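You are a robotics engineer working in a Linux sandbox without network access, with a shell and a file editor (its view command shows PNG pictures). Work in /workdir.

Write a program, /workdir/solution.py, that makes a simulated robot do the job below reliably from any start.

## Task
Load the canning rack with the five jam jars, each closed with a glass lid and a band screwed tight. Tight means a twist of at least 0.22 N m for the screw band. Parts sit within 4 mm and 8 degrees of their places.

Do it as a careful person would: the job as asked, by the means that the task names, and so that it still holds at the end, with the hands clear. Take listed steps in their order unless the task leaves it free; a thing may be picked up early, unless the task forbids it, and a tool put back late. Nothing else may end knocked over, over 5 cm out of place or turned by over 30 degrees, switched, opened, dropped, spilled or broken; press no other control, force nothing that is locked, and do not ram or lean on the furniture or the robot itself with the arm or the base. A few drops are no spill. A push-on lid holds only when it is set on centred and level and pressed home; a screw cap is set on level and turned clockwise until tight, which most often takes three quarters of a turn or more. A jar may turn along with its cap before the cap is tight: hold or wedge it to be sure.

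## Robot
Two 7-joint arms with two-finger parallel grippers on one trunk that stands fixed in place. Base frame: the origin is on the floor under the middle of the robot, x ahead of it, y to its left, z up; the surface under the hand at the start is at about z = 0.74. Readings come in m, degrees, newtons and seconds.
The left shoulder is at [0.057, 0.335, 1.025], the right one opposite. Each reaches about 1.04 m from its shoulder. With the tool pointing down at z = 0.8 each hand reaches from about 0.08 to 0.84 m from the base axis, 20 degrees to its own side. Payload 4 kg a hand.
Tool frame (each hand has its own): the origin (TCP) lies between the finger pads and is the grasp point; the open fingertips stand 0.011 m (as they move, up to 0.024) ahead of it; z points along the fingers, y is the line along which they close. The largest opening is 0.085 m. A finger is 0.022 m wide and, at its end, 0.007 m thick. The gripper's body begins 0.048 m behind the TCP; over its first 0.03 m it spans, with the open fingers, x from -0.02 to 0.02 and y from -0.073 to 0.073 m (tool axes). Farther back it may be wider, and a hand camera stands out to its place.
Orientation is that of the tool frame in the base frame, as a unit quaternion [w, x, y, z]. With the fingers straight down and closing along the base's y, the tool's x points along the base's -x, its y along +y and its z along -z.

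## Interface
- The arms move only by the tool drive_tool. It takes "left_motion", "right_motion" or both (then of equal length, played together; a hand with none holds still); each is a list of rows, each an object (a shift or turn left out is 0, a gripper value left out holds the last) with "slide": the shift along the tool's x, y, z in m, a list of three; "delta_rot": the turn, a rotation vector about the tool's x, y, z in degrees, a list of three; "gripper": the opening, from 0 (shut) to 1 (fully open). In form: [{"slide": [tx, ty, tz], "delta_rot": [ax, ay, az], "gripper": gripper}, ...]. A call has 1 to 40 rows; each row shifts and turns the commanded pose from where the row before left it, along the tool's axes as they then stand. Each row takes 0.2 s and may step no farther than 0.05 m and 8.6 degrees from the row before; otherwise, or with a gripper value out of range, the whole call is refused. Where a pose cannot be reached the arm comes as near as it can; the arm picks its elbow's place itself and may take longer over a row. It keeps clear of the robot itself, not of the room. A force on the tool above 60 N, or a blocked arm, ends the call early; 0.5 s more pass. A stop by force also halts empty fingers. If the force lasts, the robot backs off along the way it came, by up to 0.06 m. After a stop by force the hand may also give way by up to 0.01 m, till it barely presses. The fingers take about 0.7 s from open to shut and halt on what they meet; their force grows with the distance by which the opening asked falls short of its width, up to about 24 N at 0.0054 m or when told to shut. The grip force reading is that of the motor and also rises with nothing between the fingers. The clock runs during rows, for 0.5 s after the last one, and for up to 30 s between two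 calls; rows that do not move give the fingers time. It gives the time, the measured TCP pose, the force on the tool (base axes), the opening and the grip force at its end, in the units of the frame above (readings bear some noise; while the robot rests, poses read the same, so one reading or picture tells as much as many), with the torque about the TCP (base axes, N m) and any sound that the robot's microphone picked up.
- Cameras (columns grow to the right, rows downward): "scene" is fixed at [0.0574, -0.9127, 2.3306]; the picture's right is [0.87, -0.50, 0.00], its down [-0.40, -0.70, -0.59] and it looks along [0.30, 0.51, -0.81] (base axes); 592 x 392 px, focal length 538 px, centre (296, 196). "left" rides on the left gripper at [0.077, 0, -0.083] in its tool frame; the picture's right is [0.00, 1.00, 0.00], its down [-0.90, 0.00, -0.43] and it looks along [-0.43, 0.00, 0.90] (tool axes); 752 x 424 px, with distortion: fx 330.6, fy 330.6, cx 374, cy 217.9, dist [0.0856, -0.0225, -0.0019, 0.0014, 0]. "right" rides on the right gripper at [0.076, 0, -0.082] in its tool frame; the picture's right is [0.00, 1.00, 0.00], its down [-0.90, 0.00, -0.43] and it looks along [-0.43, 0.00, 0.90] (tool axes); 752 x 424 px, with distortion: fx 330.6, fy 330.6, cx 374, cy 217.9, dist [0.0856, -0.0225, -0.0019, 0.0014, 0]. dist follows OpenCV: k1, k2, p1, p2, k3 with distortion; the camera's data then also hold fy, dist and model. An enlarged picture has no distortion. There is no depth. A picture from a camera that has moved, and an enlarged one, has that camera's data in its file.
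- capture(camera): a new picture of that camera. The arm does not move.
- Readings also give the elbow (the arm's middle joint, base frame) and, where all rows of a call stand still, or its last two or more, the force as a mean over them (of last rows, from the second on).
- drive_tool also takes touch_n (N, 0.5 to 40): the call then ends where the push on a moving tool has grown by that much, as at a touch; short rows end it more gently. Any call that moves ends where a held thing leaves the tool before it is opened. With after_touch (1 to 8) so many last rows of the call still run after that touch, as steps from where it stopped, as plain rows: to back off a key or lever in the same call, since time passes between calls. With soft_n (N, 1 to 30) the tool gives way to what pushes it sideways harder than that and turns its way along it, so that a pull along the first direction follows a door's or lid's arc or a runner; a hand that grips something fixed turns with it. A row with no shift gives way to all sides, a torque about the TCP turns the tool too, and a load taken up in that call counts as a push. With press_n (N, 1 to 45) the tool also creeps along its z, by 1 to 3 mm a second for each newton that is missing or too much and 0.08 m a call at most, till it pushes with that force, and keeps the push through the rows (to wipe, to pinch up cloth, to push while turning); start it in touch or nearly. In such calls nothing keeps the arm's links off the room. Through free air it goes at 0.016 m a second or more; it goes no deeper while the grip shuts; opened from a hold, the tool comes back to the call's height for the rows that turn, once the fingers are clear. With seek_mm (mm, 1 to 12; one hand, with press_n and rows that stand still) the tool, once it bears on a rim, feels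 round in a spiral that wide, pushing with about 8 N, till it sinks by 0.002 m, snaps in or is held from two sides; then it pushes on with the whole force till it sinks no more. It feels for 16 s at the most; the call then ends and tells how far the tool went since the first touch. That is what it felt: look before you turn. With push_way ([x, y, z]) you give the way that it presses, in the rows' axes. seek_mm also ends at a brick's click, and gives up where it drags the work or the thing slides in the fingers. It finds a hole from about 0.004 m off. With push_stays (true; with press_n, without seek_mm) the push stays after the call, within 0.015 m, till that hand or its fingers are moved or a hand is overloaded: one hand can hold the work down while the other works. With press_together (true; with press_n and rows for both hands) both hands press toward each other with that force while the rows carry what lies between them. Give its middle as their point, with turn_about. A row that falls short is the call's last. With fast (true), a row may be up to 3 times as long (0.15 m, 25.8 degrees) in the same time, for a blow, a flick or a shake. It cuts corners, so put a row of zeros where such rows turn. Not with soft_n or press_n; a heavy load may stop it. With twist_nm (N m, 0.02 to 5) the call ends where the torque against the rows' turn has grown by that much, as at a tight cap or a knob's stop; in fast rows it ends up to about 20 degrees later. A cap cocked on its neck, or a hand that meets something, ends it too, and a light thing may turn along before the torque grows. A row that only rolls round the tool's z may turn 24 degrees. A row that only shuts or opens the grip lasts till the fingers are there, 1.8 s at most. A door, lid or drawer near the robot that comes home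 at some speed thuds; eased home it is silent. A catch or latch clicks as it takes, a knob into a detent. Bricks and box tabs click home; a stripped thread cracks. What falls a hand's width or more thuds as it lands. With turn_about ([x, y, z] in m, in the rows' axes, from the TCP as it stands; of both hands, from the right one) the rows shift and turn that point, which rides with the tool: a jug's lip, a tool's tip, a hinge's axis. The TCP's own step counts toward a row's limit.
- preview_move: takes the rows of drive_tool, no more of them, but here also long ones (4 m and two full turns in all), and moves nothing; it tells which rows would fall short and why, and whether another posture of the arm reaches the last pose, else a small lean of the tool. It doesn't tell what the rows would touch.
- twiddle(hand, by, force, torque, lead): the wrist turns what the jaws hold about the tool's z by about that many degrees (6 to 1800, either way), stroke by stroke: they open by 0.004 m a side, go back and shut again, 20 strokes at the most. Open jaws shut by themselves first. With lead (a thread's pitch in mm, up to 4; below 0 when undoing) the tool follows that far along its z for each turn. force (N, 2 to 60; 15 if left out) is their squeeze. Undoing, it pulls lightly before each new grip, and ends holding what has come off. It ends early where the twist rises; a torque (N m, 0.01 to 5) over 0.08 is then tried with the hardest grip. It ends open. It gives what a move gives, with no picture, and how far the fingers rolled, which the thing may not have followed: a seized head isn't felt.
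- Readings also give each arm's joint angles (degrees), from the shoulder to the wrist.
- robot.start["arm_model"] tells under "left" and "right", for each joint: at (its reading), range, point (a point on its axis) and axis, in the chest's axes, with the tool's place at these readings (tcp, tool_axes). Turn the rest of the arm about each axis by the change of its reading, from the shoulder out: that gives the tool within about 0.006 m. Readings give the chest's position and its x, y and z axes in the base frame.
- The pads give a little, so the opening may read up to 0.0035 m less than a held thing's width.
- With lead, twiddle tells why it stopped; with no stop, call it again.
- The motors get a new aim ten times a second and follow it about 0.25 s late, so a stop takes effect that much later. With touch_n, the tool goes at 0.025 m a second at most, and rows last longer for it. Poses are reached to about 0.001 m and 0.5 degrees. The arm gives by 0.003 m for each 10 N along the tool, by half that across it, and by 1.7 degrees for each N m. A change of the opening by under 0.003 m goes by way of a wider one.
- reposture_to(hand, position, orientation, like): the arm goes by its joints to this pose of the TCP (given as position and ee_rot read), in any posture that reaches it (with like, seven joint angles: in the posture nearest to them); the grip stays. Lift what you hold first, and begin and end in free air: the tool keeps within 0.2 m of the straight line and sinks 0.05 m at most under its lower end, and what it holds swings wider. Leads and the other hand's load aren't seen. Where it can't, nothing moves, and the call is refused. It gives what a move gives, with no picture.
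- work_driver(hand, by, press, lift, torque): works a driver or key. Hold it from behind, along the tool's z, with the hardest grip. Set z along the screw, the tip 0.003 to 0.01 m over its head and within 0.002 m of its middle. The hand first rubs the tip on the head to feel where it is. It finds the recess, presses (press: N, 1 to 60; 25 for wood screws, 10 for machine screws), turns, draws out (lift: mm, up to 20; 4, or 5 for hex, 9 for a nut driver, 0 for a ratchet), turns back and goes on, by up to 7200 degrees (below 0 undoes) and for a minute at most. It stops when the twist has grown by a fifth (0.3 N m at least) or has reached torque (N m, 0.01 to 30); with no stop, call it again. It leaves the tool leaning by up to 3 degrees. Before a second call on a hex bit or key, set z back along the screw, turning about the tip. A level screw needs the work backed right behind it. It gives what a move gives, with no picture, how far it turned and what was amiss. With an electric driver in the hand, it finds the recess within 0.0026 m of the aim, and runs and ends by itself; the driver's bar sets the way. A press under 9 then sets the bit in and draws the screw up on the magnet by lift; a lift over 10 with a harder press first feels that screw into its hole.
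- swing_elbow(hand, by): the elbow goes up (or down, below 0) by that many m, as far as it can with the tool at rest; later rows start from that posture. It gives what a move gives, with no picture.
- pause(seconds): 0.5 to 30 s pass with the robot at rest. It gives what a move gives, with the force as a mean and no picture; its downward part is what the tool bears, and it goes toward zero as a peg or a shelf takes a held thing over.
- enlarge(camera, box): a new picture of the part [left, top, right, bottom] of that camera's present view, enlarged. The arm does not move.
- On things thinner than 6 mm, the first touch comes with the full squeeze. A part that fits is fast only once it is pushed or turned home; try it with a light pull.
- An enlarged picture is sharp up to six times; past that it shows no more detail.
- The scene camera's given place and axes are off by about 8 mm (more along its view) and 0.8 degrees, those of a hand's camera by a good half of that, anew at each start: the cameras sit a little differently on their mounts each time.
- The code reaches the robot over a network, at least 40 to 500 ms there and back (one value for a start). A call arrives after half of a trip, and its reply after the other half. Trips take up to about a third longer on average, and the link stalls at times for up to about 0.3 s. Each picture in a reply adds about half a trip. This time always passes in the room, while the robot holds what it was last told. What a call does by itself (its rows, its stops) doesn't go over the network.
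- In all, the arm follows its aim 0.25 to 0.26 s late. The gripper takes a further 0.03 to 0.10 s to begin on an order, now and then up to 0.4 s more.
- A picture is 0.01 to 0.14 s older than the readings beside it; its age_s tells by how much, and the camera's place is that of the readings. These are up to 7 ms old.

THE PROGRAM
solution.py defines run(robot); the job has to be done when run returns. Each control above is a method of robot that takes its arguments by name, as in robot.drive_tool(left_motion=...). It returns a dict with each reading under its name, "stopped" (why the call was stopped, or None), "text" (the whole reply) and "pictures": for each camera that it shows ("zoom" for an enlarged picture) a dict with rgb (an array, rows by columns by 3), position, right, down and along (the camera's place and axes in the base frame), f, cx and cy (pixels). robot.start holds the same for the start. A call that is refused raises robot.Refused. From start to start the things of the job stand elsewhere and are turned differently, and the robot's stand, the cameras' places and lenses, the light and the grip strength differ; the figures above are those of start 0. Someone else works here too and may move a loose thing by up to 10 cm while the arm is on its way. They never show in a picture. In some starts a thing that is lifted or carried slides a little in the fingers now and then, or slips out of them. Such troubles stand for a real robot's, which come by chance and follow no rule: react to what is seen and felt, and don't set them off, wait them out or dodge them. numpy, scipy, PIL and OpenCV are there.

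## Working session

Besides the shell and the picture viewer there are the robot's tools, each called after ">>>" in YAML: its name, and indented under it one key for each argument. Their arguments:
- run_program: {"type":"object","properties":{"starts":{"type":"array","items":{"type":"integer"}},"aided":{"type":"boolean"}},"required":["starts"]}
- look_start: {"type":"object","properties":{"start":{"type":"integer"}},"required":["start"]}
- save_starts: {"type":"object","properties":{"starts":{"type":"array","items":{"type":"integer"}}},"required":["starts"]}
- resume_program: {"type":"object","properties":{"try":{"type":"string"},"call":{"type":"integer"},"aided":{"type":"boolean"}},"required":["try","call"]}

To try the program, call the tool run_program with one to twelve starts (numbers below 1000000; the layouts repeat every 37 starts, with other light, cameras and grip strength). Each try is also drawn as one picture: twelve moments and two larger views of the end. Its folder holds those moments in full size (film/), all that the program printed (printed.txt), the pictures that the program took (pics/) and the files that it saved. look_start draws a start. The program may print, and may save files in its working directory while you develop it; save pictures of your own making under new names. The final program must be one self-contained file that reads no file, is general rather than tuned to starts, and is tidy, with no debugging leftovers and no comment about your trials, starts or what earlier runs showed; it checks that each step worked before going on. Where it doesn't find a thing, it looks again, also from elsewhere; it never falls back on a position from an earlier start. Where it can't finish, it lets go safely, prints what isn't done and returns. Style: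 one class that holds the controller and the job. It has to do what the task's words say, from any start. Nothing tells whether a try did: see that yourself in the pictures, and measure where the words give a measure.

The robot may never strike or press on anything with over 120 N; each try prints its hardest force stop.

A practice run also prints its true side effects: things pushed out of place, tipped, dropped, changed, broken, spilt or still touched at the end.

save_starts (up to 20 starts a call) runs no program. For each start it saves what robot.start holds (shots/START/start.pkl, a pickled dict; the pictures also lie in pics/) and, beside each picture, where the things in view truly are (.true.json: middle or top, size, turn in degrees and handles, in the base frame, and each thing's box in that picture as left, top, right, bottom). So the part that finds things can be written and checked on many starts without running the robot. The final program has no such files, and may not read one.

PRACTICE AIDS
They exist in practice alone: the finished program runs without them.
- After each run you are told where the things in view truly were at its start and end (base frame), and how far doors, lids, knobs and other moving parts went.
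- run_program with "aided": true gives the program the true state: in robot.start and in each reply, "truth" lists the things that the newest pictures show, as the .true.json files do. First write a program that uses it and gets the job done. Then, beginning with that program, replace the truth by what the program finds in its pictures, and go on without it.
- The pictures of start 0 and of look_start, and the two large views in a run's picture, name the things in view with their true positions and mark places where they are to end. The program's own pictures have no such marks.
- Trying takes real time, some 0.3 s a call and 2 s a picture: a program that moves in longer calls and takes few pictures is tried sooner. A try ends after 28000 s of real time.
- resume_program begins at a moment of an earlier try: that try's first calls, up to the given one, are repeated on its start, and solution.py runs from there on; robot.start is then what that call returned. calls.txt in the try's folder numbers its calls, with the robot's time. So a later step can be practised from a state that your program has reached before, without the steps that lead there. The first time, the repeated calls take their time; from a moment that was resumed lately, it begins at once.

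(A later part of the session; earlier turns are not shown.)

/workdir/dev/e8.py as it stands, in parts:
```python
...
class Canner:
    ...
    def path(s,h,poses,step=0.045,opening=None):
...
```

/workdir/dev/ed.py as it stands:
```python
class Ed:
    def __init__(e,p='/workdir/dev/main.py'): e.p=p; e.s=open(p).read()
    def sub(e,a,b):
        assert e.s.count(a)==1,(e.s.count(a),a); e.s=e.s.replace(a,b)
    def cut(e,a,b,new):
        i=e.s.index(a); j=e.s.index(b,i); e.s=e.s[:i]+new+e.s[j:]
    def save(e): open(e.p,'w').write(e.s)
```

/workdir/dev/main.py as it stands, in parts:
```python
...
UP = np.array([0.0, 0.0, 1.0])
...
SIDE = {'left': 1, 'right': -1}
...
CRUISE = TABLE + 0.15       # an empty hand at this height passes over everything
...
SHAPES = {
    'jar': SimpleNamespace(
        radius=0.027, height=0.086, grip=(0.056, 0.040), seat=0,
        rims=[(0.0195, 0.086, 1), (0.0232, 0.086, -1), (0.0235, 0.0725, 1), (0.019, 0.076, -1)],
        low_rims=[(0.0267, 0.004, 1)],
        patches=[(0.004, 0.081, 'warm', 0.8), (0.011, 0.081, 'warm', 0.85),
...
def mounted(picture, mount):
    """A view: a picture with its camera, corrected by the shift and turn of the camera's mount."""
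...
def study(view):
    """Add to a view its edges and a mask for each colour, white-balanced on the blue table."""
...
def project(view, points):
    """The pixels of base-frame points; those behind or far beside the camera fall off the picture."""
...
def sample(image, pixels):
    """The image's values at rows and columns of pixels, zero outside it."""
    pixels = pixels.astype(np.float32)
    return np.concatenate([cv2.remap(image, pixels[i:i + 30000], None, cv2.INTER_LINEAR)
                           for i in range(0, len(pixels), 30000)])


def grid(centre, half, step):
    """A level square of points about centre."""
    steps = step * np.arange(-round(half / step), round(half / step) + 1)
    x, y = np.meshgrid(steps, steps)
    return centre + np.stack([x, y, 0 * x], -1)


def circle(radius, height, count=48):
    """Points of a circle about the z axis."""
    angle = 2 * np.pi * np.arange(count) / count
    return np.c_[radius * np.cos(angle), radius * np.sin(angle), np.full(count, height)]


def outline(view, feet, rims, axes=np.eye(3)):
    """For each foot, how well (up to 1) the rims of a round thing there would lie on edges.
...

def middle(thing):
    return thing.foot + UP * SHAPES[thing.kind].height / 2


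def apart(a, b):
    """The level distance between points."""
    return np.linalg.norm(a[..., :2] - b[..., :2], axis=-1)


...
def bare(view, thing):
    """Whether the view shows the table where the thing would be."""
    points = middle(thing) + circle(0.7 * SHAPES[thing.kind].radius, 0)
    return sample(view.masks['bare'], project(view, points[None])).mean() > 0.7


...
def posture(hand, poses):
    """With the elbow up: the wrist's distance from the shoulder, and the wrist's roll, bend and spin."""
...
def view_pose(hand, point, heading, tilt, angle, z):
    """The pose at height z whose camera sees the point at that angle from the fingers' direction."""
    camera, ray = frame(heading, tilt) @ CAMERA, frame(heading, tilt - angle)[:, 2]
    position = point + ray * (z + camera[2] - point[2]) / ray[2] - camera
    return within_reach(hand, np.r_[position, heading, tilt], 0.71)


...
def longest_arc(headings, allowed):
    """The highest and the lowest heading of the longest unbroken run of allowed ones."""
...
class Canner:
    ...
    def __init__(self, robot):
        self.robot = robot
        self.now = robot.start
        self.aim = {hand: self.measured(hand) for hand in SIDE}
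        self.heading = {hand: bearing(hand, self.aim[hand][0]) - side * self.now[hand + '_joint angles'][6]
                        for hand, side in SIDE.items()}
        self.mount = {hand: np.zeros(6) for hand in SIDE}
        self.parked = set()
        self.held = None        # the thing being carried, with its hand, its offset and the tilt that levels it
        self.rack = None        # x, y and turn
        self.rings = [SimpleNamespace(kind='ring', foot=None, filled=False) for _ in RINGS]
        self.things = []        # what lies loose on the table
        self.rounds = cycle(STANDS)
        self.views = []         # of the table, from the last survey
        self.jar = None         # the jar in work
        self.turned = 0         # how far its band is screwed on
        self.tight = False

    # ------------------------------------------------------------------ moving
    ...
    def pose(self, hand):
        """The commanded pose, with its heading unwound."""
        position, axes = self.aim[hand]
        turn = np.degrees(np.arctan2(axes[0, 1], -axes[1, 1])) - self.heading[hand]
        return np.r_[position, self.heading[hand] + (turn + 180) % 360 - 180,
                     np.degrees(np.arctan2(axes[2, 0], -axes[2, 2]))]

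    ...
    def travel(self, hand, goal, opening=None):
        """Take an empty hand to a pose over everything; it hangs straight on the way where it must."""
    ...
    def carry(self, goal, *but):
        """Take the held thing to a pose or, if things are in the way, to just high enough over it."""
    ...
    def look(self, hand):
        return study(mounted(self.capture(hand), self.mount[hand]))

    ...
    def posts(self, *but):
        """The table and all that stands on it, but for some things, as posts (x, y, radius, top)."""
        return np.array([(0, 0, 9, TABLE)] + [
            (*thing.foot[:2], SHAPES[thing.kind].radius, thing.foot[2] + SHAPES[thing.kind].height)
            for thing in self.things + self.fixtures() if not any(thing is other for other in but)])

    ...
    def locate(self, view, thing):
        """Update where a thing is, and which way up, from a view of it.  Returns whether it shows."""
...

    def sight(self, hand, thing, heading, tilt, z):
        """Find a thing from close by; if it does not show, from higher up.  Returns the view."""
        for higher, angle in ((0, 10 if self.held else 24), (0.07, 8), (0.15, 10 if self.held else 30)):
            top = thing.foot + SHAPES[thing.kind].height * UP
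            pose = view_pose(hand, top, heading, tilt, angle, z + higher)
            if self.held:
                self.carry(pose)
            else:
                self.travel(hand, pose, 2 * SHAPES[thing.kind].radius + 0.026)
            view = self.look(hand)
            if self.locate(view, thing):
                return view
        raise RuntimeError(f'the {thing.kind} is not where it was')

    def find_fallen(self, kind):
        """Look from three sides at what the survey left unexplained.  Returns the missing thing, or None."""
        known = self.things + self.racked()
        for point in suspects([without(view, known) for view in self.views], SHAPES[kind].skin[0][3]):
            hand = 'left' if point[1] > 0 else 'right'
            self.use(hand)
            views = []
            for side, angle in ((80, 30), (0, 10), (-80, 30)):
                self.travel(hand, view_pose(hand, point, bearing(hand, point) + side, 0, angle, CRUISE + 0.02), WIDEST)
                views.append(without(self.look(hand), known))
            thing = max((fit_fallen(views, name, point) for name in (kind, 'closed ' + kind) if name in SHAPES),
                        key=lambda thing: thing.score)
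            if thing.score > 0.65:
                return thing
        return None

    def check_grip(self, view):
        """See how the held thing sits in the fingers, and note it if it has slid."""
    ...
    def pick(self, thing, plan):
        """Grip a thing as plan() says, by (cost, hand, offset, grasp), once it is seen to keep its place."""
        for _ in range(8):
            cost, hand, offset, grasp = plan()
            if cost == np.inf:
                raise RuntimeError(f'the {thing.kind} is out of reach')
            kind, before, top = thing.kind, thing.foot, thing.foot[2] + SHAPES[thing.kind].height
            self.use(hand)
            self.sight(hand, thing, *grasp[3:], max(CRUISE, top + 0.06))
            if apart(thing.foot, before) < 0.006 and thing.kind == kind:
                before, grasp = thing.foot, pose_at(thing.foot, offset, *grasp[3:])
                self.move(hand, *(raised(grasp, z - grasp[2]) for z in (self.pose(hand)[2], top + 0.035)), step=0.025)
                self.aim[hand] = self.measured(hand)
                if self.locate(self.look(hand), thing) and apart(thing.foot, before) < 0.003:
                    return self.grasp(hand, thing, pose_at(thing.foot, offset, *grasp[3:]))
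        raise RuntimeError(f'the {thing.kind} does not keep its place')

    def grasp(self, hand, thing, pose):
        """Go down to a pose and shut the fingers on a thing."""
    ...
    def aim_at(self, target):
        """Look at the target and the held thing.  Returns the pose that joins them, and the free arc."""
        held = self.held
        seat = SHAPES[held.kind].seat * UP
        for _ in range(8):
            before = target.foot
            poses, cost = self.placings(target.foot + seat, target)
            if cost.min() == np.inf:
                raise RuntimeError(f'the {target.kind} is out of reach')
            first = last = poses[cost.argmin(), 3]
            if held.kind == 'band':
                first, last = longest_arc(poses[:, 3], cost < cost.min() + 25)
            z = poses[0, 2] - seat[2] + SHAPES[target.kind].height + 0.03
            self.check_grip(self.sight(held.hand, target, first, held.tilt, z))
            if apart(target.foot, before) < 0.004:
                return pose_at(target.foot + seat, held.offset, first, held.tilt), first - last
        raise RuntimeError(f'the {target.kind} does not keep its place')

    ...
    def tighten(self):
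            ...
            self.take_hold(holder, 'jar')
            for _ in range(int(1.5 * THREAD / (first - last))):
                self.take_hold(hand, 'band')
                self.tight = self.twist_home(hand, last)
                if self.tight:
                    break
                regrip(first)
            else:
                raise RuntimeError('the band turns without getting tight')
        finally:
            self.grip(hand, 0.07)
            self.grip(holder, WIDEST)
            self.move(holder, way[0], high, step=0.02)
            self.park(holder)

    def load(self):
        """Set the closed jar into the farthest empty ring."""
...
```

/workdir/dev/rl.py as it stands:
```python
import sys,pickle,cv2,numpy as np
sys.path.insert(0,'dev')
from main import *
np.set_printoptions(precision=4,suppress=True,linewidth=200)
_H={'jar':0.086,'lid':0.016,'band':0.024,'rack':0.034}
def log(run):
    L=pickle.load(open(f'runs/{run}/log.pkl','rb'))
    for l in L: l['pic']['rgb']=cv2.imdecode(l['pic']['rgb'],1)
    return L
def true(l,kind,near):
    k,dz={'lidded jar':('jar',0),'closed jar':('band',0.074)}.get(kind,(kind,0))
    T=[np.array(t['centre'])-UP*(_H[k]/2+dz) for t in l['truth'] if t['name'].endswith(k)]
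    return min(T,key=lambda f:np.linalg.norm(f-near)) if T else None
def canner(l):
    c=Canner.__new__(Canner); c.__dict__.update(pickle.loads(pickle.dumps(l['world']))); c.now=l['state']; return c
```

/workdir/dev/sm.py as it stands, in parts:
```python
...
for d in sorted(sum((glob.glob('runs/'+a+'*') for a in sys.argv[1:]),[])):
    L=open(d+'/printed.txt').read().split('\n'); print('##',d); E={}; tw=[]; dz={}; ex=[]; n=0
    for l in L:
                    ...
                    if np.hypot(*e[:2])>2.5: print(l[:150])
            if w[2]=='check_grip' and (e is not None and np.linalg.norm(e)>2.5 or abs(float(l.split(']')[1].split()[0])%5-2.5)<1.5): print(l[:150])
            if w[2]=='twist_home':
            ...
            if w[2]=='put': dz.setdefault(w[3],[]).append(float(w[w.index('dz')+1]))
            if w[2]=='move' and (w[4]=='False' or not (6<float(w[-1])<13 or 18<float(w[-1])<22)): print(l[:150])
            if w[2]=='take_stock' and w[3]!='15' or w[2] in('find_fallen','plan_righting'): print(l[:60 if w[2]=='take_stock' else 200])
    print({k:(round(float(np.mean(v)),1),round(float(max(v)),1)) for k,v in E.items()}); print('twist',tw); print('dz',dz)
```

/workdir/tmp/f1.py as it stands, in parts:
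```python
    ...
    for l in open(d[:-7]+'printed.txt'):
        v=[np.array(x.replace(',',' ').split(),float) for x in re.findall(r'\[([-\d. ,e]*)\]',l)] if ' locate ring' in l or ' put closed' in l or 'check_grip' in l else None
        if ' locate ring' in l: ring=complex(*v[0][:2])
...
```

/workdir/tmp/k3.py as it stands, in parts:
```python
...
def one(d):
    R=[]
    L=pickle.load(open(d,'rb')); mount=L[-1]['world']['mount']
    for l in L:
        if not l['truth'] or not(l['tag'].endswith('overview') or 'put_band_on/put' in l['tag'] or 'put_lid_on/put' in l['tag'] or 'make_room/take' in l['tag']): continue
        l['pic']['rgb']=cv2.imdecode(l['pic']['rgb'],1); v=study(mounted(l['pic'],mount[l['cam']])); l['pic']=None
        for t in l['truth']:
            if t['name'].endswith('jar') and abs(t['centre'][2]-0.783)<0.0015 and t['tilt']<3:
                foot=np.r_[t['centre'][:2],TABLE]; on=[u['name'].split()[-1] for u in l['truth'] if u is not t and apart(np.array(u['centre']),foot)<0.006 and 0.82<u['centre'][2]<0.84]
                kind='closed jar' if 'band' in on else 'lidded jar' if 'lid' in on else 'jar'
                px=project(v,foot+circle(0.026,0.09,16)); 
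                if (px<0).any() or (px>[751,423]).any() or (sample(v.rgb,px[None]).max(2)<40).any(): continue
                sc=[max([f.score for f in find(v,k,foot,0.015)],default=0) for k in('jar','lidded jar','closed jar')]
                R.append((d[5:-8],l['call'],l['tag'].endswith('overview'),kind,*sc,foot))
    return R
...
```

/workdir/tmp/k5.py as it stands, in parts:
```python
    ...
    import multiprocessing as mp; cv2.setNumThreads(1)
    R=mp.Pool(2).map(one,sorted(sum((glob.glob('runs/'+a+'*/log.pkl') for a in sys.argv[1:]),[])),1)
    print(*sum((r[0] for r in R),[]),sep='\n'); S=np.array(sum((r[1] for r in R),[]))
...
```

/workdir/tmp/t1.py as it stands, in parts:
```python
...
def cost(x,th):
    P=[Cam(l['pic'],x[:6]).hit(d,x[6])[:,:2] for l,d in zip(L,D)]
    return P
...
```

```bash
cd /workdir && sed -i "s/if w\[2\]=='move' and (w\[4\]=='False' or not (6<float(w\[-1\])<13 or 18<float(w\[-1\])<22))/if w[2]=='move' and w[4]=='True' and not (6<float(w[-1])<22)/; s/print(l\[:60 if w\[2\]=='take_stock' else 200\])/print(l[:26 if w[2]=='take_stock' else 200])/" dev/sm.py && cat > tmp/m1.py <<'E'
import sys; sys.path.insert(0,'dev')
from rl import *
ims=[]
for run,calls in (('025_start27',(560,563)),('025_start28',(477,480,483)),('025_start32',(102,))):
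  for l in pickle.load(open(f'runs/{run}/log.pkl','rb')):
    if l['call'] in calls:
        l['pic']['rgb']=cv2.imdecode(l['pic']['rgb'],1)
        c=canner(l); v=study(mounted(l['pic'],c.mount[l['cam']])); foot=true(l,'jar',c.jar.foot); sh=SHAPES['lidded jar']
        print(run,l['call'],[round(float(sample(v.masks[col],project(v,foot+circle(a,h,16)[None])).mean()),2) for a,h,col,s in sh.patches],outline(v,foot+grid(0*UP,0.002,0.0005).reshape(-1,3),sh.rims).max().round(2),'lid-jar',(true(l,'lid',foot+0.079*UP)-foot)*1e3)
        px=project(v,foot+0.085*UP).astype(int); h=int(330*0.04/np.linalg.norm(v.origin-foot-0.085*UP)); ims.append(cv2.resize(np.pad(v.rgb,((h,h),(h,h),(0,0)))[px[1]:px[1]+2*h,px[0]:px[0]+2*h],(240,240)))
cv2.imwrite('tmp/a.png',np.hstack(ims)[...,::-1])
E
python tmp/m1.py; cat > tmp/m2.py <<'E'
import sys,glob,re; sys.path.insert(0,'dev')
from rl import *
R=[]
for d in sorted(sum((glob.glob('runs/'+a+'*/log.pkl') for a in sys.argv[1:]),[])):
    L={l['call']:l for l in pickle.load(open(d,'rb')) if 'put_band_on/put' in l['tag']}
    cur=None
    for ln in open(d[:-7]+'printed.txt'):
        w=ln.split(); vec=lambda:[np.array(x.replace(',',' ').split(),float) for x in re.findall(r'\[([-\d. ,e]*)\]',ln)]
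        if ' locate lidded jar True' in ln: cur=dict(l=L[int(w[0])],foot=vec()[0],je=vec()[1])
        elif cur and ' check_grip' in ln: cur['be']=vec()[1]; cur['slid']=w[3]!='0'
        elif cur and ' move touch True' in ln:
            l=cur['l']; c=canner(l); h=c.pose(l['cam'])[3]; u=np.exp(-1j*np.radians(h)); z=lambda e:complex(*e[:2])
            t=true(l,'jar',cur['foot']); lid=true(l,'lid',t+0.079*UP)
            R.append((d[5:8],l['cam'],h,z(cur['je'])*u,z(cur['be'])*u,z(lid-t)*1e3*u,float(w[-1])-10,cur['slid'],d[5:-8],l['call'])); cur=None
pickle.dump(R,open('tmp/bands.pkl','wb'))
for run in sorted({r[0] for r in R}):
  for hand in SIDE:
    for bad in (0,1):
        X=[r for r in R if r[0]==run and r[1]==hand and (r[6]>3)==bad]
        if X: print(run,hand,'caught' if bad else 'ok    ',len(X),*[f"{n} {np.mean([r[k] for r in X]):.1f} sd {np.std([r[k].real for r in X]):.1f},{np.std([r[k].imag for r in X]):.1f}" for n,k in (('jar err',3),('band err',4),('lid-jar',5))],'| band-jar',np.round(np.mean([r[3]-r[4] for r in X]),1))
E
python tmp/m2.py 023 024 025
```

```text
025_start27 560 [0.88, 0.69] 0.3 lid-jar [-1.  1. 79.]
025_start27 563 [1.0, 0.75] 0.35 lid-jar [-1.  1. 79.]
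025_start28 477 [1.0, 0.75] 0.42 lid-jar [-1. -1. 79.]
025_start28 480 [1.0, 0.81] 0.42 lid-jar [-1. -1. 79.]
025_start28 483 [0.69, 0.62] 0.32 lid-jar [-1. -1. 79.]
025_start32 102 [1.0, 1.0] 0.67 lid-jar [-1. -1. 79.]
023 left ok     12 jar err 0.1+0.2j sd 0.6,0.7 band err -0.3+0.2j sd 0.7,0.3 lid-jar -0.4+0.1j sd 0.6,0.5 | band-jar (0.4+0.1j)
023 right ok     36 jar err 0.3+0.1j sd 1.0,0.8 band err 0.6+0.1j sd 0.7,0.4 lid-jar -0.2+0.0j sd 0.7,0.8 | band-jar (-0.3-0j)
023 right caught 4 jar err 1.0-0.5j sd 0.5,0.5 band err 0.4+0.1j sd 1.2,0.1 lid-jar -0.0+0.0j sd 0.8,0.6 | band-jar (0.6-0.6j)
024 left ok     11 jar err 1.0-0.2j sd 0.5,0.6 band err -0.3-0.3j sd 0.5,0.3 lid-jar 0.1-0.2j sd 0.7,0.5 | band-jar (1.3+0j)
024 left caught 1 jar err 0.9-1.2j sd 0.0,0.0 band err -1.0-0.3j sd 0.0,0.0 lid-jar 0.9-0.4j sd 0.0,0.0 | band-jar (1.9-1j)
024 right ok     24 jar err 0.7-0.1j sd 0.8,0.5 band err 0.6+0.1j sd 0.6,0.3 lid-jar 0.0+0.1j sd 0.8,0.7 | band-jar -0.2j
024 right caught 6 jar err 0.4+0.2j sd 0.4,0.3 band err 0.8-0.2j sd 0.3,0.2 lid-jar -0.1+0.5j sd 0.7,0.7 | band-jar (-0.4+0.3j)
025 left ok     6 jar err 0.8-0.7j sd 0.3,0.6 band err -0.4-0.2j sd 0.3,0.4 lid-jar -0.2-0.5j sd 0.7,0.9 | band-jar (1.2-0.4j)
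025 left caught 4 jar err 0.4-0.7j sd 0.9,1.0 band err 0.4-0.1j sd 1.0,0.5 lid-jar -0.2+0.1j sd 0.7,0.8 | band-jar (0.1-0.6j)
025 right ok     34 jar err 1.1-0.1j sd 0.8,1.0 band err 0.2-0.0j sd 0.8,0.5 lid-jar 0.2+0.1j sd 0.8,0.7 | band-jar (0.9-0.1j)
025 right caught 10 jar err 1.0-0.5j sd 0.6,0.8 band err 0.3-0.0j sd 0.8,0.3 lid-jar 0.6-0.2j sd 0.6,0.8 | band-jar (0.7-0.5j)
```

View /workdir/tmp/a.png

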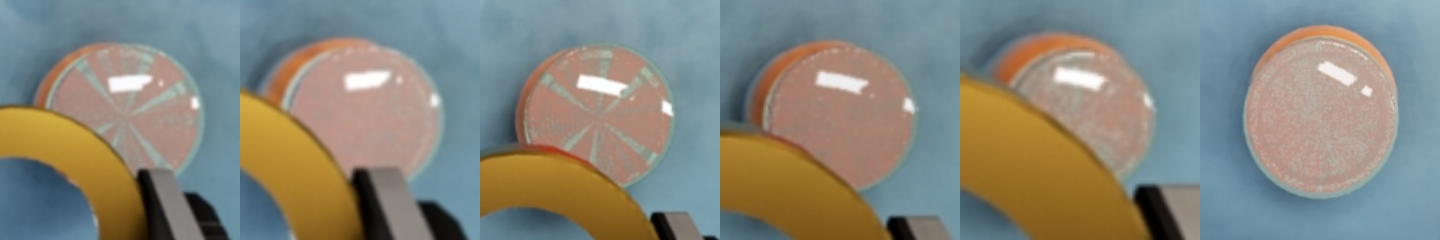

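```bash
cd /workdir && python - <<'E'
import sys; sys.path.insert(0,'dev')
from ed import Ed
e=Ed('dev/main.py')
e.cut("    def sight(self,","    def find_fallen(",'''    def sight(self, hand, thing, headings, tilt, z):
        """Find a thing from close by; if it does not show, from higher up at the last heading.  Returns the view."""
        for heading, higher, angle in ((headings[0], 0, 10 if self.held else 24), (headings[-1], 0.07, 8),
                                       (headings[-1], 0.15, 10 if self.held else 30)):
            pose = view_pose(hand, summit(thing), heading, tilt, angle, z + higher)
            if self.held:
                self.carry(pose)
            else:
                self.travel(hand, pose, 2 * SHAPES[thing.kind].radius + 0.026)
            view = self.look(hand)
            if self.locate(view, thing):
                return view
        raise RuntimeError(f'the {thing.kind} is not where it was')

''')
e.sub("self.sight(hand, thing, *grasp[3:], max(CRUISE, top + 0.06))","self.sight(hand, thing, [grasp[3]], grasp[4], max(CRUISE, top + 0.06))")
e.sub("kind, before, top = thing.kind, thing.foot, thing.foot[2] + SHAPES[thing.kind].height","kind, before, top = thing.kind, thing.foot, summit(thing)[2]")
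e.sub("SHAPES[thing.kind].radius, thing.foot[2] + SHAPES[thing.kind].height)","SHAPES[thing.kind].radius, summit(thing)[2])")
e.sub('''def middle(thing):
    return thing.foot + UP * SHAPES[thing.kind].height / 2
''','''def summit(thing):
    return thing.foot + UP * SHAPES[thing.kind].height
''')
e.sub("points = middle(thing) + circle","points = (thing.foot + summit(thing)) / 2 + circle")
e.cut("            first = last = poses[cost.argmin(), 3]","            if apart(target.foot, before) < 0.004",'''            first = last = easiest = poses[cost.argmin(), 3]
            z = poses[0, 2] - seat[2] + SHAPES[target.kind].height + 0.03
            if held.kind == 'band':
                views = [view_pose(held.hand, summit(target), heading, held.tilt, 10, z) for heading in poses[:, 3]]
                cost += 30 * (posture(held.hand, np.array(views))[0] > 0.709)
                first, last = longest_arc(poses[:, 3], cost < cost.min() + 25)
            self.check_grip(self.sight(held.hand, target, [first, easiest], held.tilt, z))
''')
e.sub('''            else:
                raise RuntimeError('the band turns without getting tight')''','''            else:
                self.turned = 0
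                raise RuntimeError('the band turns without getting tight')''')
e.save()
E
grep -n "middle(" dev/main.py; awk 'length>120{print FILENAME": "FNR": "length}' dev/main.py; grep -h " stroke " runs/02[345]*/printed.txt | awk '{print $4}' | sort -n | uniq -c | awk '{printf "%s:%s ",$2,$1}'; echo;  grep -h " put band" runs/02[345]*/printed.txt | sed 's/\] dz.*//' | awk '{print int($NF+0.5)}' | sort -n | uniq -c | awk '{printf "%s:%s ",$2,$1}'; f(){ awk -v a=$2 -v b=$3 '$1+0>=a && $1+0<=b' runs/025_start$1/printed.txt | sed 's/  */ /g' | cut -c1-$4; echo; }; echo; f 34 76 84 150; f 34 193 200 150
```

```text
75:1 115:1 190:120 200:16 210:1 260:1 270:16 280:121 
-5:1 0:90 1:6 5:20 10:8 15:7 20:5 25:1 
76 143.9 take_hold left jar [ 0.6721 0.1405 0.8001 -17.5569 0. ] 0.0538 [-0.6, -1.1, -0.8] [12.3, 59.0, -11.7, 57.1, 10.8, 64.9, -5.6] [ 0.65 -0. 65. 
79 149.0 check_grip 0 [ 0.0003 -0. 0.0604] 0.0 err [ 0.3 -0.7 0.4] tilt 0 yaw -58.0
80 154.1 move touch False [-0.5, -0.8, -3.1] short -0.6
83 158.4 move touch True [1.0, -0.2, -2.3] short 26.7

194 373.1 locate jar True [0.5156 0.1145 0.74 ] err [-0.4 0.5 0. ] tilt 0 yaw -32.0
196 375.5 locate jar True [0.5156 0.1145 0.74 ] err [-0.4 0.5 0. ] tilt 0 yaw -32.0
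199 381.6 take_hold right jar [ 0.5156 0.1145 0.8001 44.3448 0. ] 0.0538 [0.5, -1.1, -0.9] [41.5, 57.8, -6.5, 59.0, 6.2, 63.4, -3.3] [ 0.65 0. 64.44 0
```

```bash
cd /workdir && cp dev/main.py solution.py && python -c "import solution; print('ok')" && wc -l solution.py && sed -n 1,420p solution.py
```

```text
ok
1268 solution.py
"""Close five jam jars with a glass lid and a screw band each, and load them into the canning rack.

Each jar is closed on a clear spot of the table, where one hand can hold it while the other
tightens the band, and is then set into a ring of the rack.

A pose is (x, y, z, heading, tilt): the fingers close along a level line, heading is the side that
the hand's camera is on, and tilt swings the fingertips from straight down toward that side.
A thing's foot is the middle of its underside.  Lengths are in m and angles in degrees.
"""
from contextlib import suppress
from itertools import cycle, product
from types import SimpleNamespace

import cv2
import numpy as np
from scipy.optimize import differential_evolution, least_squares, minimize
from scipy.spatial.transform import Rotation

UP = np.array([0.0, 0.0, 1.0])
TABLE = 0.74
SIDE = {'left': 1, 'right': -1}
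OTHER = {'left': 'right', 'right': 'left'}
SHOULDER = {hand: np.array([0.057, 0.335 * side, 1.025]) for hand, side in SIDE.items()}
UPPER_ARM, FOREARM, HAND = 0.4208, 0.3143, 0.3095
CAMERA = np.array([0.077, 0.0, -0.083])
WIDEST = 0.085
CRUISE = TABLE + 0.15       # an empty hand at this height passes over everything
SPOTS = np.array([(x, y, TABLE) for x in np.arange(0.32, 0.77, 0.02) for y in np.arange(-0.5, 0.51, 0.02)])
HOLD_TILT, HOLD_HEIGHT = 75, 0.038
PITCH, THREAD = 0.005, 455  # the band's lead for each turn, and its turn from first touch to seat
TIGHT = 0.4                 # N m, with a good margin over the 0.22 asked for

# Two poses at the side, each with its joint angles: the hand hangs down, or points ahead.
PARKED = {hand: np.array([0.38, 0.58 * side, TABLE + 0.23, 0, 0]) for hand, side in SIDE.items()}
LEVEL = {hand: np.array([0.69, 0.61 * side, TABLE + 0.41, 5 * side, 90]) for hand, side in SIDE.items()}
PARKED_JOINTS, LEVEL_JOINTS = [-37, 18, 0, 100, 0, 62, 37], [-37, 29, 0, 111, 37, -61, -24]

# Three rounds of stands (x, y to the hand's own side, tilt) from which a hand's camera surveys the table.
STANDS = [[(0.42, 0.3, 25), (0.68, 0.3, 25)],
          [(0.58, 0.5, 25), (0.74, 0.2, 25), (0.55, 0.1, 25), (0.42, 0.2, 0)],
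          [(0.44, 0.08, 25), (0.72, 0.48, 25), (0.44, 0.55, 25), (0.4, 0.42, 0)]]

# The rack: its plate's height, and the plate's holes and the wire rings as complex x + iy.
PLATE = TABLE + 0.005
HOLES = np.concatenate([radius * np.exp(2j * np.pi * np.arange(n) / n) for radius, n in
                        ((0.015, 6), (0.035, 14), (0.055, 22), (0.075, 30), (0.095, 38))])
RINGS = 0.07j * np.exp(2j * np.pi * np.arange(5) / 5)

# rims: the round edges that show, as outline() takes them; low_rims show too while it is in the hand.
# patches: (radius, height, colour, share); at least that share of that circle has that colour.
# skin: (radius, height, facing, colour); circles of its surface that face out (0), up (1) or down (-1).
# grip: the heights over the foot of the middle of the grip and of the lowest fingertip.
# seat: how high over a jar's foot the part's foot is put.
SHAPES = {
    'jar': SimpleNamespace(
        radius=0.027, height=0.086, grip=(0.056, 0.040), seat=0,
        rims=[(0.0195, 0.086, 1), (0.0232, 0.086, -1), (0.0235, 0.0725, 1), (0.019, 0.076, -1)],
        low_rims=[(0.0267, 0.004, 1)],
        patches=[(0.004, 0.081, 'warm', 0.8), (0.011, 0.081, 'warm', 0.85),
                 (0.014, np.linspace(0.012, 0.076, 16), 'jam', 0.12)],
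        skin=[(0.025, 0.003, 0, 'jam'), (0.026, 0.064, 0, 'jam'),
              (0.023, 0.078, 0, 'mint'), (0.023, 0.084, 0, 'mint')]),
    'lid': SimpleNamespace(
        radius=0.023, height=0.016, grip=(0.0115, 0.0055), seat=0.079,
        rims=[(0.023, 0.016, 0), (0.023, 0.0085, 0)], low_rims=[],
        patches=[(0.006, 0.013, 'glass', 0.8), (0.015, 0.013, 'glass', 0.85), (0.021, 0.0085, 'pale', 0.8)],
        skin=[(0.02, 0.016, 1, 'rosy'), (0.014, 0.016, 1, 'rosy'), (0.021, 0.007, -1, 'jam'), (0.014, 0, -1, 'rosy')]),
    'band': SimpleNamespace(
        radius=0.028, height=0.024, grip=(0.015, 0.004), seat=0.080,
        rims=[(0.0277, 0.024, 0), (0.017, 0.024, 0)], low_rims=[],
        patches=[(0.0225, 0.024, 'brass', 0.6), (0.008, 0.024, 'dim', 0.6)],
        skin=[(0.027, 0.002, 0, 'gilt'), (0.027, 0.022, 0, 'gilt'), (0.02, 0.024, 1, 'brass'),
              (0.013, 0.024, 1, 'dim'), (0.02, 0.022, -1, 'brass'), (0.013, 0.024, -1, 'dim')]),
    'upturned lid': SimpleNamespace(
        radius=0.023, height=0.016, grip=(0.005, 0.002), seat=0.079,
        rims=[(0.023, 0.0085, 0), (0.0175, 0.0155, 0)],
        patches=[(0.008, 0.016, 'glass', 0.7), (0.021, 0.0085, 'jam', 0.4)]),
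    'upturned band': SimpleNamespace(
        radius=0.028, height=0.024, grip=(0.015, 0.004), seat=0.080,
        rims=[(0.0277, 0.024, 0), (0.0245, 0.024, 0), (0.017, 0.002, -1)],
        patches=[(0.026, 0.022, 'brass', 0.5), (0.008, 0, 'dim', 0.6)]),
    'lidded jar': SimpleNamespace(
        radius=0.027, height=0.095,
        rims=[(0.023, 0.095, 0), (0.023, 0.087, 0), (0.0235, 0.0725, 1)],
        patches=[(0.01, 0.088, 'glass', 0.7), (0.021, 0.088, 'glass', 0.7)]),
    'closed jar': SimpleNamespace(
        radius=0.028, height=0.098, grip=(0.084, 0.068), seat=0,
        rims=[(0.0279, 0.0975, 0), (0.017, 0.098, 0)], low_rims=[(0.0275, 0.073, 1), (0.0267, 0.004, 1)],
        patches=[(0.0225, 0.098, 'brass', 0.6), (0.008, 0.096, 'glass', 0.5)],
        skin=[(0.025, 0.003, 0, 'jam'), (0.026, 0.064, 0, 'jam'),
              (0.027, 0.078, 0, 'gilt'), (0.027, 0.096, 0, 'gilt')]),
    'rack': SimpleNamespace(
        radius=0.107, height=0.005, rims=[(0.107, 0.005, 0)],
        patches=[(0.03, 0.005, 'steel', 0.6), (0.101, 0.005, 'steel', 0.6)]),
    'ring': SimpleNamespace(radius=0.033, height=0.029, rims=[(0.0295, 0.0275, 0), (0.0325, 0.0275, 0)]),
}


# ---------------------------------------------------------------------------------- seeing

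def mounted(picture, mount):
    """A view: a picture with its camera, corrected by the shift and turn of the camera's mount."""
    u, _, vt = np.linalg.svd(np.array([picture[k] for k in ('right', 'down', 'along')]).T)
    return SimpleNamespace(
        rgb=picture['rgb'], origin=picture['position'] + u @ vt @ mount[:3],
        axes=u @ vt @ Rotation.from_rotvec(mount[3:]).as_matrix(),
        focal=np.array([picture['f'], picture.get('fy', picture['f'])]),
        centre=np.array([picture['cx'], picture['cy']]), dist=picture.get('dist', [0] * 5))


def study(view):
    """Add to a view its edges and a mask for each colour, white-balanced on the blue table."""
    smooth = cv2.GaussianBlur(view.rgb.astype(np.float32), (0, 0), 1.2)
    some = smooth[::4, ::4].reshape(-1, 3)
    some = some[(some[:, 2] > 1.15 * some[:, 0]) & (some[:, 1] > 30)]
    gain = [0.73, 1, 1.12] / np.median(some, 0) if len(some) else 1 / 128
    hue, saturation, value = cv2.split(cv2.cvtColor(smooth * np.float32(gain), cv2.COLOR_RGB2HSV))
    hue = (hue + 15) % 360 - 15
    blue = (abs(hue - 205) < 22) & (saturation > 0.15)
    glare = smooth.min(2) > 200
    masks = dict(table=blue & (value > 0.2),
                 bare=blue & (hue < 215) & (value > 0.55),
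                 dim=blue | (value < 0.65),
                 jam=(hue < 33) & (saturation > 0.42) | (hue < 50) & (saturation > 0.78),
                 warm=(hue < 55) & (saturation > 0.1) & (value > 0.25) | glare | ~blue & (value > 1.25),
                 brass=(abs(hue - 66) < 34) & (saturation > 0.15) & (value > 0.25) | glare,
                 gilt=(abs(hue - 66) < 34) & (saturation > 0.25) & (value > 0.15),
                 pale=(hue > 20) | (saturation < 0.55),
                 rosy=(hue < 33) & (abs(saturation - 0.32) < 0.2) & (value > 0.45),
                 mint=(abs(hue - 138) < 48) & (saturation > 0.08) & (value > 0.45),
                 glass=~blue & (saturation < 0.52) & (value > 0.45),
                 steel=~blue & (saturation < 0.4) & (value > 0.35) | glare)
    view.masks = {name: mask.astype(np.uint8) for name, mask in masks.items()}
    # An edge is a vector of length 0 to 1 at twice the angle of its normal, so its sign is moot.
    gx, gy = (cv2.Sobel(smooth, -1, k, 1 - k) / 8 for k in (1, 0))
    edges = np.stack([(gx * gx - gy * gy).sum(2), (2 * gx * gy).sum(2)], -1)
    slope = np.sqrt(np.linalg.norm(edges, axis=2, keepdims=True)) + 1e-3
    view.edges = edges / (slope * (slope + 5))
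    return view


def project(view, points):
    """The pixels of base-frame points; those behind or far beside the camera fall off the picture."""
    q = (points - view.origin) @ view.axes
    x, y = ((q[..., k] / np.maximum(q[..., 2], 1e-4)).clip(-3, 3) for k in (0, 1))
    k1, k2, p1, p2, k3 = view.dist
    r2 = np.minimum(x * x + y * y, 2.5)
    k = 1 + r2 * (k1 + r2 * (k2 + r2 * k3))
    return view.centre + view.focal * np.stack([x * k + 2 * p1 * x * y + p2 * (r2 + 2 * x * x),
                                                y * k + 2 * p2 * x * y + p1 * (r2 + 2 * y * y)], -1)


def sample(image, pixels):
    """The image's values at rows and columns of pixels, zero outside it."""
    pixels = pixels.astype(np.float32)
    return np.concatenate([cv2.remap(image, pixels[i:i + 30000], None, cv2.INTER_LINEAR)
                           for i in range(0, len(pixels), 30000)])


def grid(centre, half, step):
    """A level square of points about centre."""
    steps = step * np.arange(-round(half / step), round(half / step) + 1)
    x, y = np.meshgrid(steps, steps)
    return centre + np.stack([x, y, 0 * x], -1)


def circle(radius, height, count=48):
    """Points of a circle about the z axis."""
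    angle = 2 * np.pi * np.arange(count) / count
    return np.c_[radius * np.cos(angle), radius * np.sin(angle), np.full(count, height)]


def outline(view, feet, rims, axes=np.eye(3)):
    """For each foot, how well (up to 1) the rims of a round thing there would lie on edges.

    A rim is (radius, height, side); side is 1 if only its near half shows, -1 if only its far
    half, and else 0.
    """
    total = count = 0
    for radius, height, side in rims:
        points = feet[:, None] + circle(radius, height) @ axes.swapaxes(-1, -2)
        pixels = project(view, points)
        along = np.angle((np.roll(pixels, 1, 1) - np.roll(pixels, -1, 1)) @ [1, 1j])
        shown = side * np.sum((view.origin - points) * (circle(1, 0) @ axes.swapaxes(-1, -2)), 2) >= 0
        edge = sample(view.edges, pixels) @ [1, 1j]
        total = total - np.sum(shown * (edge * np.exp(-2j * along)).real, 1)
        count = count + shown.sum(1)
    return total / np.maximum(count, 1)


def find(view, kind, near, reach, surround=0.2):
    """The things of one kind that seem to stand within reach of near, at its height, with scores.

    The table has to show round at least the share surround of each.
    """
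    shape = SHAPES[kind]
    feet = grid(near, reach, 0.003).reshape(-1, 3)
    for radius, height, colour, share in shape.patches + [(shape.radius + 0.018, shape.height, 'table', surround)]:
        for stride, least in ((5, min(share - 0.4, 0.1)), (1, share)):
            pixels = project(view, feet[:, None] + circle(radius, height, 16)[::stride])
            feet = feet[sample(view.masks[colour], pixels).mean(1) >= least]
            if not len(feet):
                return []
    feet = (feet[:, None] + grid(0 * UP, 0.001, 0.001).reshape(-1, 3)).reshape(-1, 3)
    scores = np.concatenate([outline(view, feet[i:i + 1000], shape.rims) for i in range(0, len(feet), 1000)])
    found = []
    while scores.max() > 0.3:
        best = feet[scores.argmax()]
        scores[np.linalg.norm(feet - best, axis=1) < 1.7 * shape.radius] = 0
        close = grid(best, 0.002, 0.00025).reshape(-1, 3)
        fit = outline(view, close, shape.rims)
        found.append(SimpleNamespace(kind=kind, foot=close[fit.argmax()], score=fit.max()))
    return found


def fit_held(view, shape, foot, heading):
    """The score, the foot and the lean toward heading of a thing that may have slid in the fingers."""
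    def axes(lean):
        return Rotation.from_euler('yz', [lean, heading], degrees=True).as_matrix()

    def feet(shifts, lean):
        return foot + shifts @ axes(0).T / 1000 + shape.height * (UP - axes(lean) @ UP)

    def scores(shifts, lean):
        return (outline(view, feet(shifts, lean), shape.rims + shape.low_rims, axes(lean))
                - 0.012 * min(abs(lean), 8) - 0.005 * np.linalg.norm(shifts, axis=1).clip(0, 10))

    shifts = np.mgrid[-12:13, -2:3:2, -24:17].reshape(3, -1).T     # of its top, in mm
    leans = range(-24, 25, 4)
    table = np.array([scores(shifts, lean) for lean in leans])
    i, k = np.unravel_index(table.argmax(), table.shape)
    guess = np.r_[shifts[k], leans[i] / 2]
    fit = minimize(lambda x: -scores(x[None, :3], 2 * x[3])[0], guess, method='Nelder-Mead',
                   options=dict(initial_simplex=guess + 0.6 * np.eye(5, 4), xatol=0.05, fatol=0.001))
    return -fit.fun, feet(fit.x[:3], 2 * fit.x[3]), 2 * fit.x[3]


def likeness(views, shape, poses):
    """How well the views' colours and edges suit each pose (x, y, z of the middle, heading, lean)."""
    axes = frame(poses[:, 3], 180 - poses[:, 4])
    feet = poses[:, :3] - axes[..., 2] * shape.height / 2
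    total = count = 0
    for radius, height, facing, colour in shape.skin:
        points = feet[:, None] + circle(radius, height) @ axes.swapaxes(-1, -2)
        normals = circle(1 - abs(facing), facing) @ axes.swapaxes(-1, -2)
        for view in views:
            rays = view.origin - points
            shown = np.sum(rays * normals, 2) > 0.6 * abs(facing) * np.linalg.norm(rays, axis=2)
            total = total + np.sum(shown * sample(view.masks[colour], project(view, points)), 1)
            count = count + shown.sum(1)
    return total / (count + 20) + 0.3 * np.mean([outline(view, feet, shape.rims, axes) for view in views], 0)


def suspects(views, colour):
    """The three places over the table where most views show a colour."""
    points = np.mgrid[0.26:0.96:0.01, -0.68:0.69:0.01, TABLE + 0.01:TABLE + 0.07:0.025].reshape(3, -1).T
    votes = 0
    for view in views:
        pixels = project(view, points[:, None] + circle(0.015, 0, 8))
        votes = votes + sample(view.masks[colour], pixels).mean(1) - sample(view.masks['bare'], pixels).mean(1)
    for _ in range(3):
        if votes.max() > 1:
            yield points[votes.argmax()]
            votes[apart(points, points[votes.argmax()]) < 0.07] = 0


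def fit_fallen(views, kind, near):
    """The thing that lies or leans near a point, with its axis."""
    box = [(near[0] - 0.035, near[0] + 0.035), (near[1] - 0.035, near[1] + 0.035), (TABLE, near[2] + 0.04)]
    fit = min((differential_evolution(lambda x: -likeness(views, SHAPES[kind], x.T), box + [headings, leans], seed=0,
                                      maxiter=80, tol=0.003, polish=False, updating='deferred', vectorized=True)
               for headings in ((-200, 20), (-20, 200)) for leans in ((-10, 65), (60, 120), (115, 190))),
              key=lambda fit: fit.fun)
    axis = frame(fit.x[3], 180 - fit.x[4])[:, 2]
    if axis[2] < -0.2 and 'upturned ' + kind in SHAPES:
        kind, axis = 'upturned ' + kind, -axis
    return SimpleNamespace(kind=kind, foot=fit.x[:3] - axis * SHAPES[kind].height / 2, axis=axis, score=-fit.fun)


def parts(kind):
    return {'closed jar': {'jar', 'lid', 'band'}, 'lidded jar': {'jar', 'lid'}}.get(kind, {kind.split()[-1]})


def summit(thing):
    return thing.foot + UP * SHAPES[thing.kind].height


def apart(a, b):
    """The level distance between points."""
    return np.linalg.norm(a[..., :2] - b[..., :2], axis=-1)


def covered(view, things):
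    """A mask of the part of the picture that the things account for."""
    mask = np.zeros(view.rgb.shape[:2], np.uint8)
    for thing in things:
        shape = SHAPES[thing.kind]
        hull = project(view, thing.foot + np.r_[circle(shape.radius, 0), circle(shape.radius, shape.height)])
        cv2.fillConvexPoly(mask, cv2.convexHull(hull.round().astype(np.int32)), 1)
    return mask


def without(view, things):
    """Take the things' colours out of a view."""
    free = 1 - covered(view, things)
    view.masks = {name: mask * free for name, mask in view.masks.items()}
    return view


def hidden(view, thing, others):
    """Whether the other things already account for the part of the picture where thing would be."""
    shape = SHAPES[thing.kind]
    points = thing.foot + circle(0.5 * shape.radius, shape.height)
    return sample(covered(view, others), project(view, points[None])).mean() > 0.5


def bare(view, thing):
    """Whether the view shows the table where the thing would be."""
    points = (thing.foot + summit(thing)) / 2 + circle(0.7 * SHAPES[thing.kind].radius, 0)
    return sample(view.masks['bare'], project(view, points[None])).mean() > 0.7


def find_all(views, kinds):
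    """(thing, view) pairs of the things on the table that more views show than deny."""
    seen = [(thing, view) for view in views for kind in kinds
            for thing in find(view, kind, np.r_[view.origin[:2], TABLE], 0.45)]
    return [(thing, view) for thing, view in seen if sum(bare(other, thing) for other in views)
            < sum(twin.kind == thing.kind and apart(twin.foot, thing.foot) < 0.015 for twin, _ in seen)]


def on_rack(rack, places):
    """The base-frame points of places on the plate of a rack at (x, y, turn in radians)."""
    w = rack[0] + 1j * rack[1] + places * np.exp(1j * rack[2])
    return np.stack([w.real, w.imag, np.full(w.shape, PLATE)], -1)


def match_rack(view, rack, shift, turn):
    """The rack's pose within shift and turn of a guess, and the holes seen (pixels, places), or None."""
    step = 0.0005
    plane = grid(np.r_[rack[:2], PLATE], 0.105 + shift, step)
    grey = sample(cv2.cvtColor(view.rgb, cv2.COLOR_RGB2GRAY), project(view, plane))
    shade = grey / (cv2.medianBlur(grey, 27) + 1.0)
    deepest = cv2.erode(shade, np.ones((13, 13)))
    dark = (shade < (1 + deepest) / 2) & (deepest < 0.75)
    _, _, stats, middles = cv2.connectedComponentsWithStats(dark.astype(np.uint8))
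    w, h, area = stats[:, 2:].T
    round_ = (np.minimum(w, h) >= 7) & (np.maximum(w, h) <= 13) & (abs(w - h) <= 2) & (area > 0.68 * w * h)
    spots = (plane[0, 0, :2] + middles[round_] * step) @ [1, 1j]

    # At each turn and scale, each pair of a dark spot and a hole votes for a place of the rack's middle.
    xs, ys = (centre + np.arange(-shift, shift, 0.001) for centre in rack[:2])

    def poll(factor):
        votes = (spots[:, None] - factor * HOLES).ravel()
        count = cv2.GaussianBlur(np.histogram2d(votes.real, votes.imag, (xs, ys))[0], (0, 0), 1)
        i, k = np.unravel_index(count.argmax(), count.shape)
        return count[i, k], factor, complex(xs[i] + 0.0005, ys[k] + 0.0005)

    factors = np.outer(np.exp(1j * (rack[2] + np.radians(range(-turn, turn + 1)))), np.linspace(0.96, 1.04, 5))
    _, factor, centre = max(map(poll, factors.ravel()), key=lambda result: result[0])
    for limit in (0.004, 0.002):
        misses = abs(spots[:, None] - centre - factor * HOLES)
        seen, holes = spots[misses.min(1) < limit], HOLES[misses.argmin(1)[misses.min(1) < limit]]
        if len(seen) < max(10, 0.75 * np.sum(abs(spots - centre) < 0.1)):
            return None
        factor, centre = np.polyfit(holes, seen, 1)
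    return np.array([centre.real, centre.imag, np.angle(factor)]), project(view, on_rack((0, 0, 0), seen)), holes


def fit_mount(sightings, rack):
    """The camera's mount and the rack's pose that explain sightings of (picture, pixels, holes).

    Each picture may be off by a fraction of a millimetre of its own, as the arm's readings are.
    """
    def misfit(x):
        errors = [(project(mounted(picture, x[:6]), on_rack(x[6:9], holes) + own) - pixels).ravel() / 0.3
                  for (picture, pixels, holes), own in zip(sightings, x[9:].reshape(-1, 3))]
        return np.concatenate(errors + [x[:6] / 0.007, x[9:] / 0.0007])

    x = least_squares(misfit, np.r_[np.zeros(6), rack, np.zeros(3 * len(sightings))],
                      loss='soft_l1', f_scale=3, x_scale=0.001).x
    return x[:6], x[6:9]


# ---------------------------------------------------------------------------------- the arm's geometry

def frame(heading, tilt):
    """The tool's axes, as columns."""
    h, t = np.radians(np.broadcast_arrays(heading, tilt))
    out, t = np.stack([np.cos(h), np.sin(h), 0 * h], -1), t[..., None]
    x, z = np.cos(t) * out + np.sin(t) * UP, np.sin(t) * out - np.cos(t) * UP
    return np.stack([x, np.cross(z, x), z], -1)


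def pose_at(point, offset, heading, tilt):
    """The poses that bring a point of the tool (offset, in its axes) to a point of the room."""
    position = point - frame(heading, tilt) @ offset
    return np.stack(np.broadcast_arrays(*np.moveaxis(position, -1, 0), heading, tilt), -1).astype(float)


def raised(pose, by):
    return pose + [0, 0, by, 0, 0]


def bearing(hand, point):
    return np.degrees(np.arctan2(point[..., 1] - SHOULDER[hand][1], point[..., 0] - SHOULDER[hand][0]))


def wrist(hand, poses):
    """Where the wrist is, from the shoulder."""
    return poses[..., :3] - HAND * frame(poses[..., 3], poses[..., 4])[..., 2] - SHOULDER[hand]


def corner(a, b, c):
    """A triangle's angle between its sides a and b, in radians."""
    return np.arccos(np.clip((a * a + b * b - c * c) / (2 * a * b), -1, 1))


def posture(hand, poses):
    """With the elbow up: the wrist's distance from the shoulder, and the wrist's roll, bend and spin."""
```

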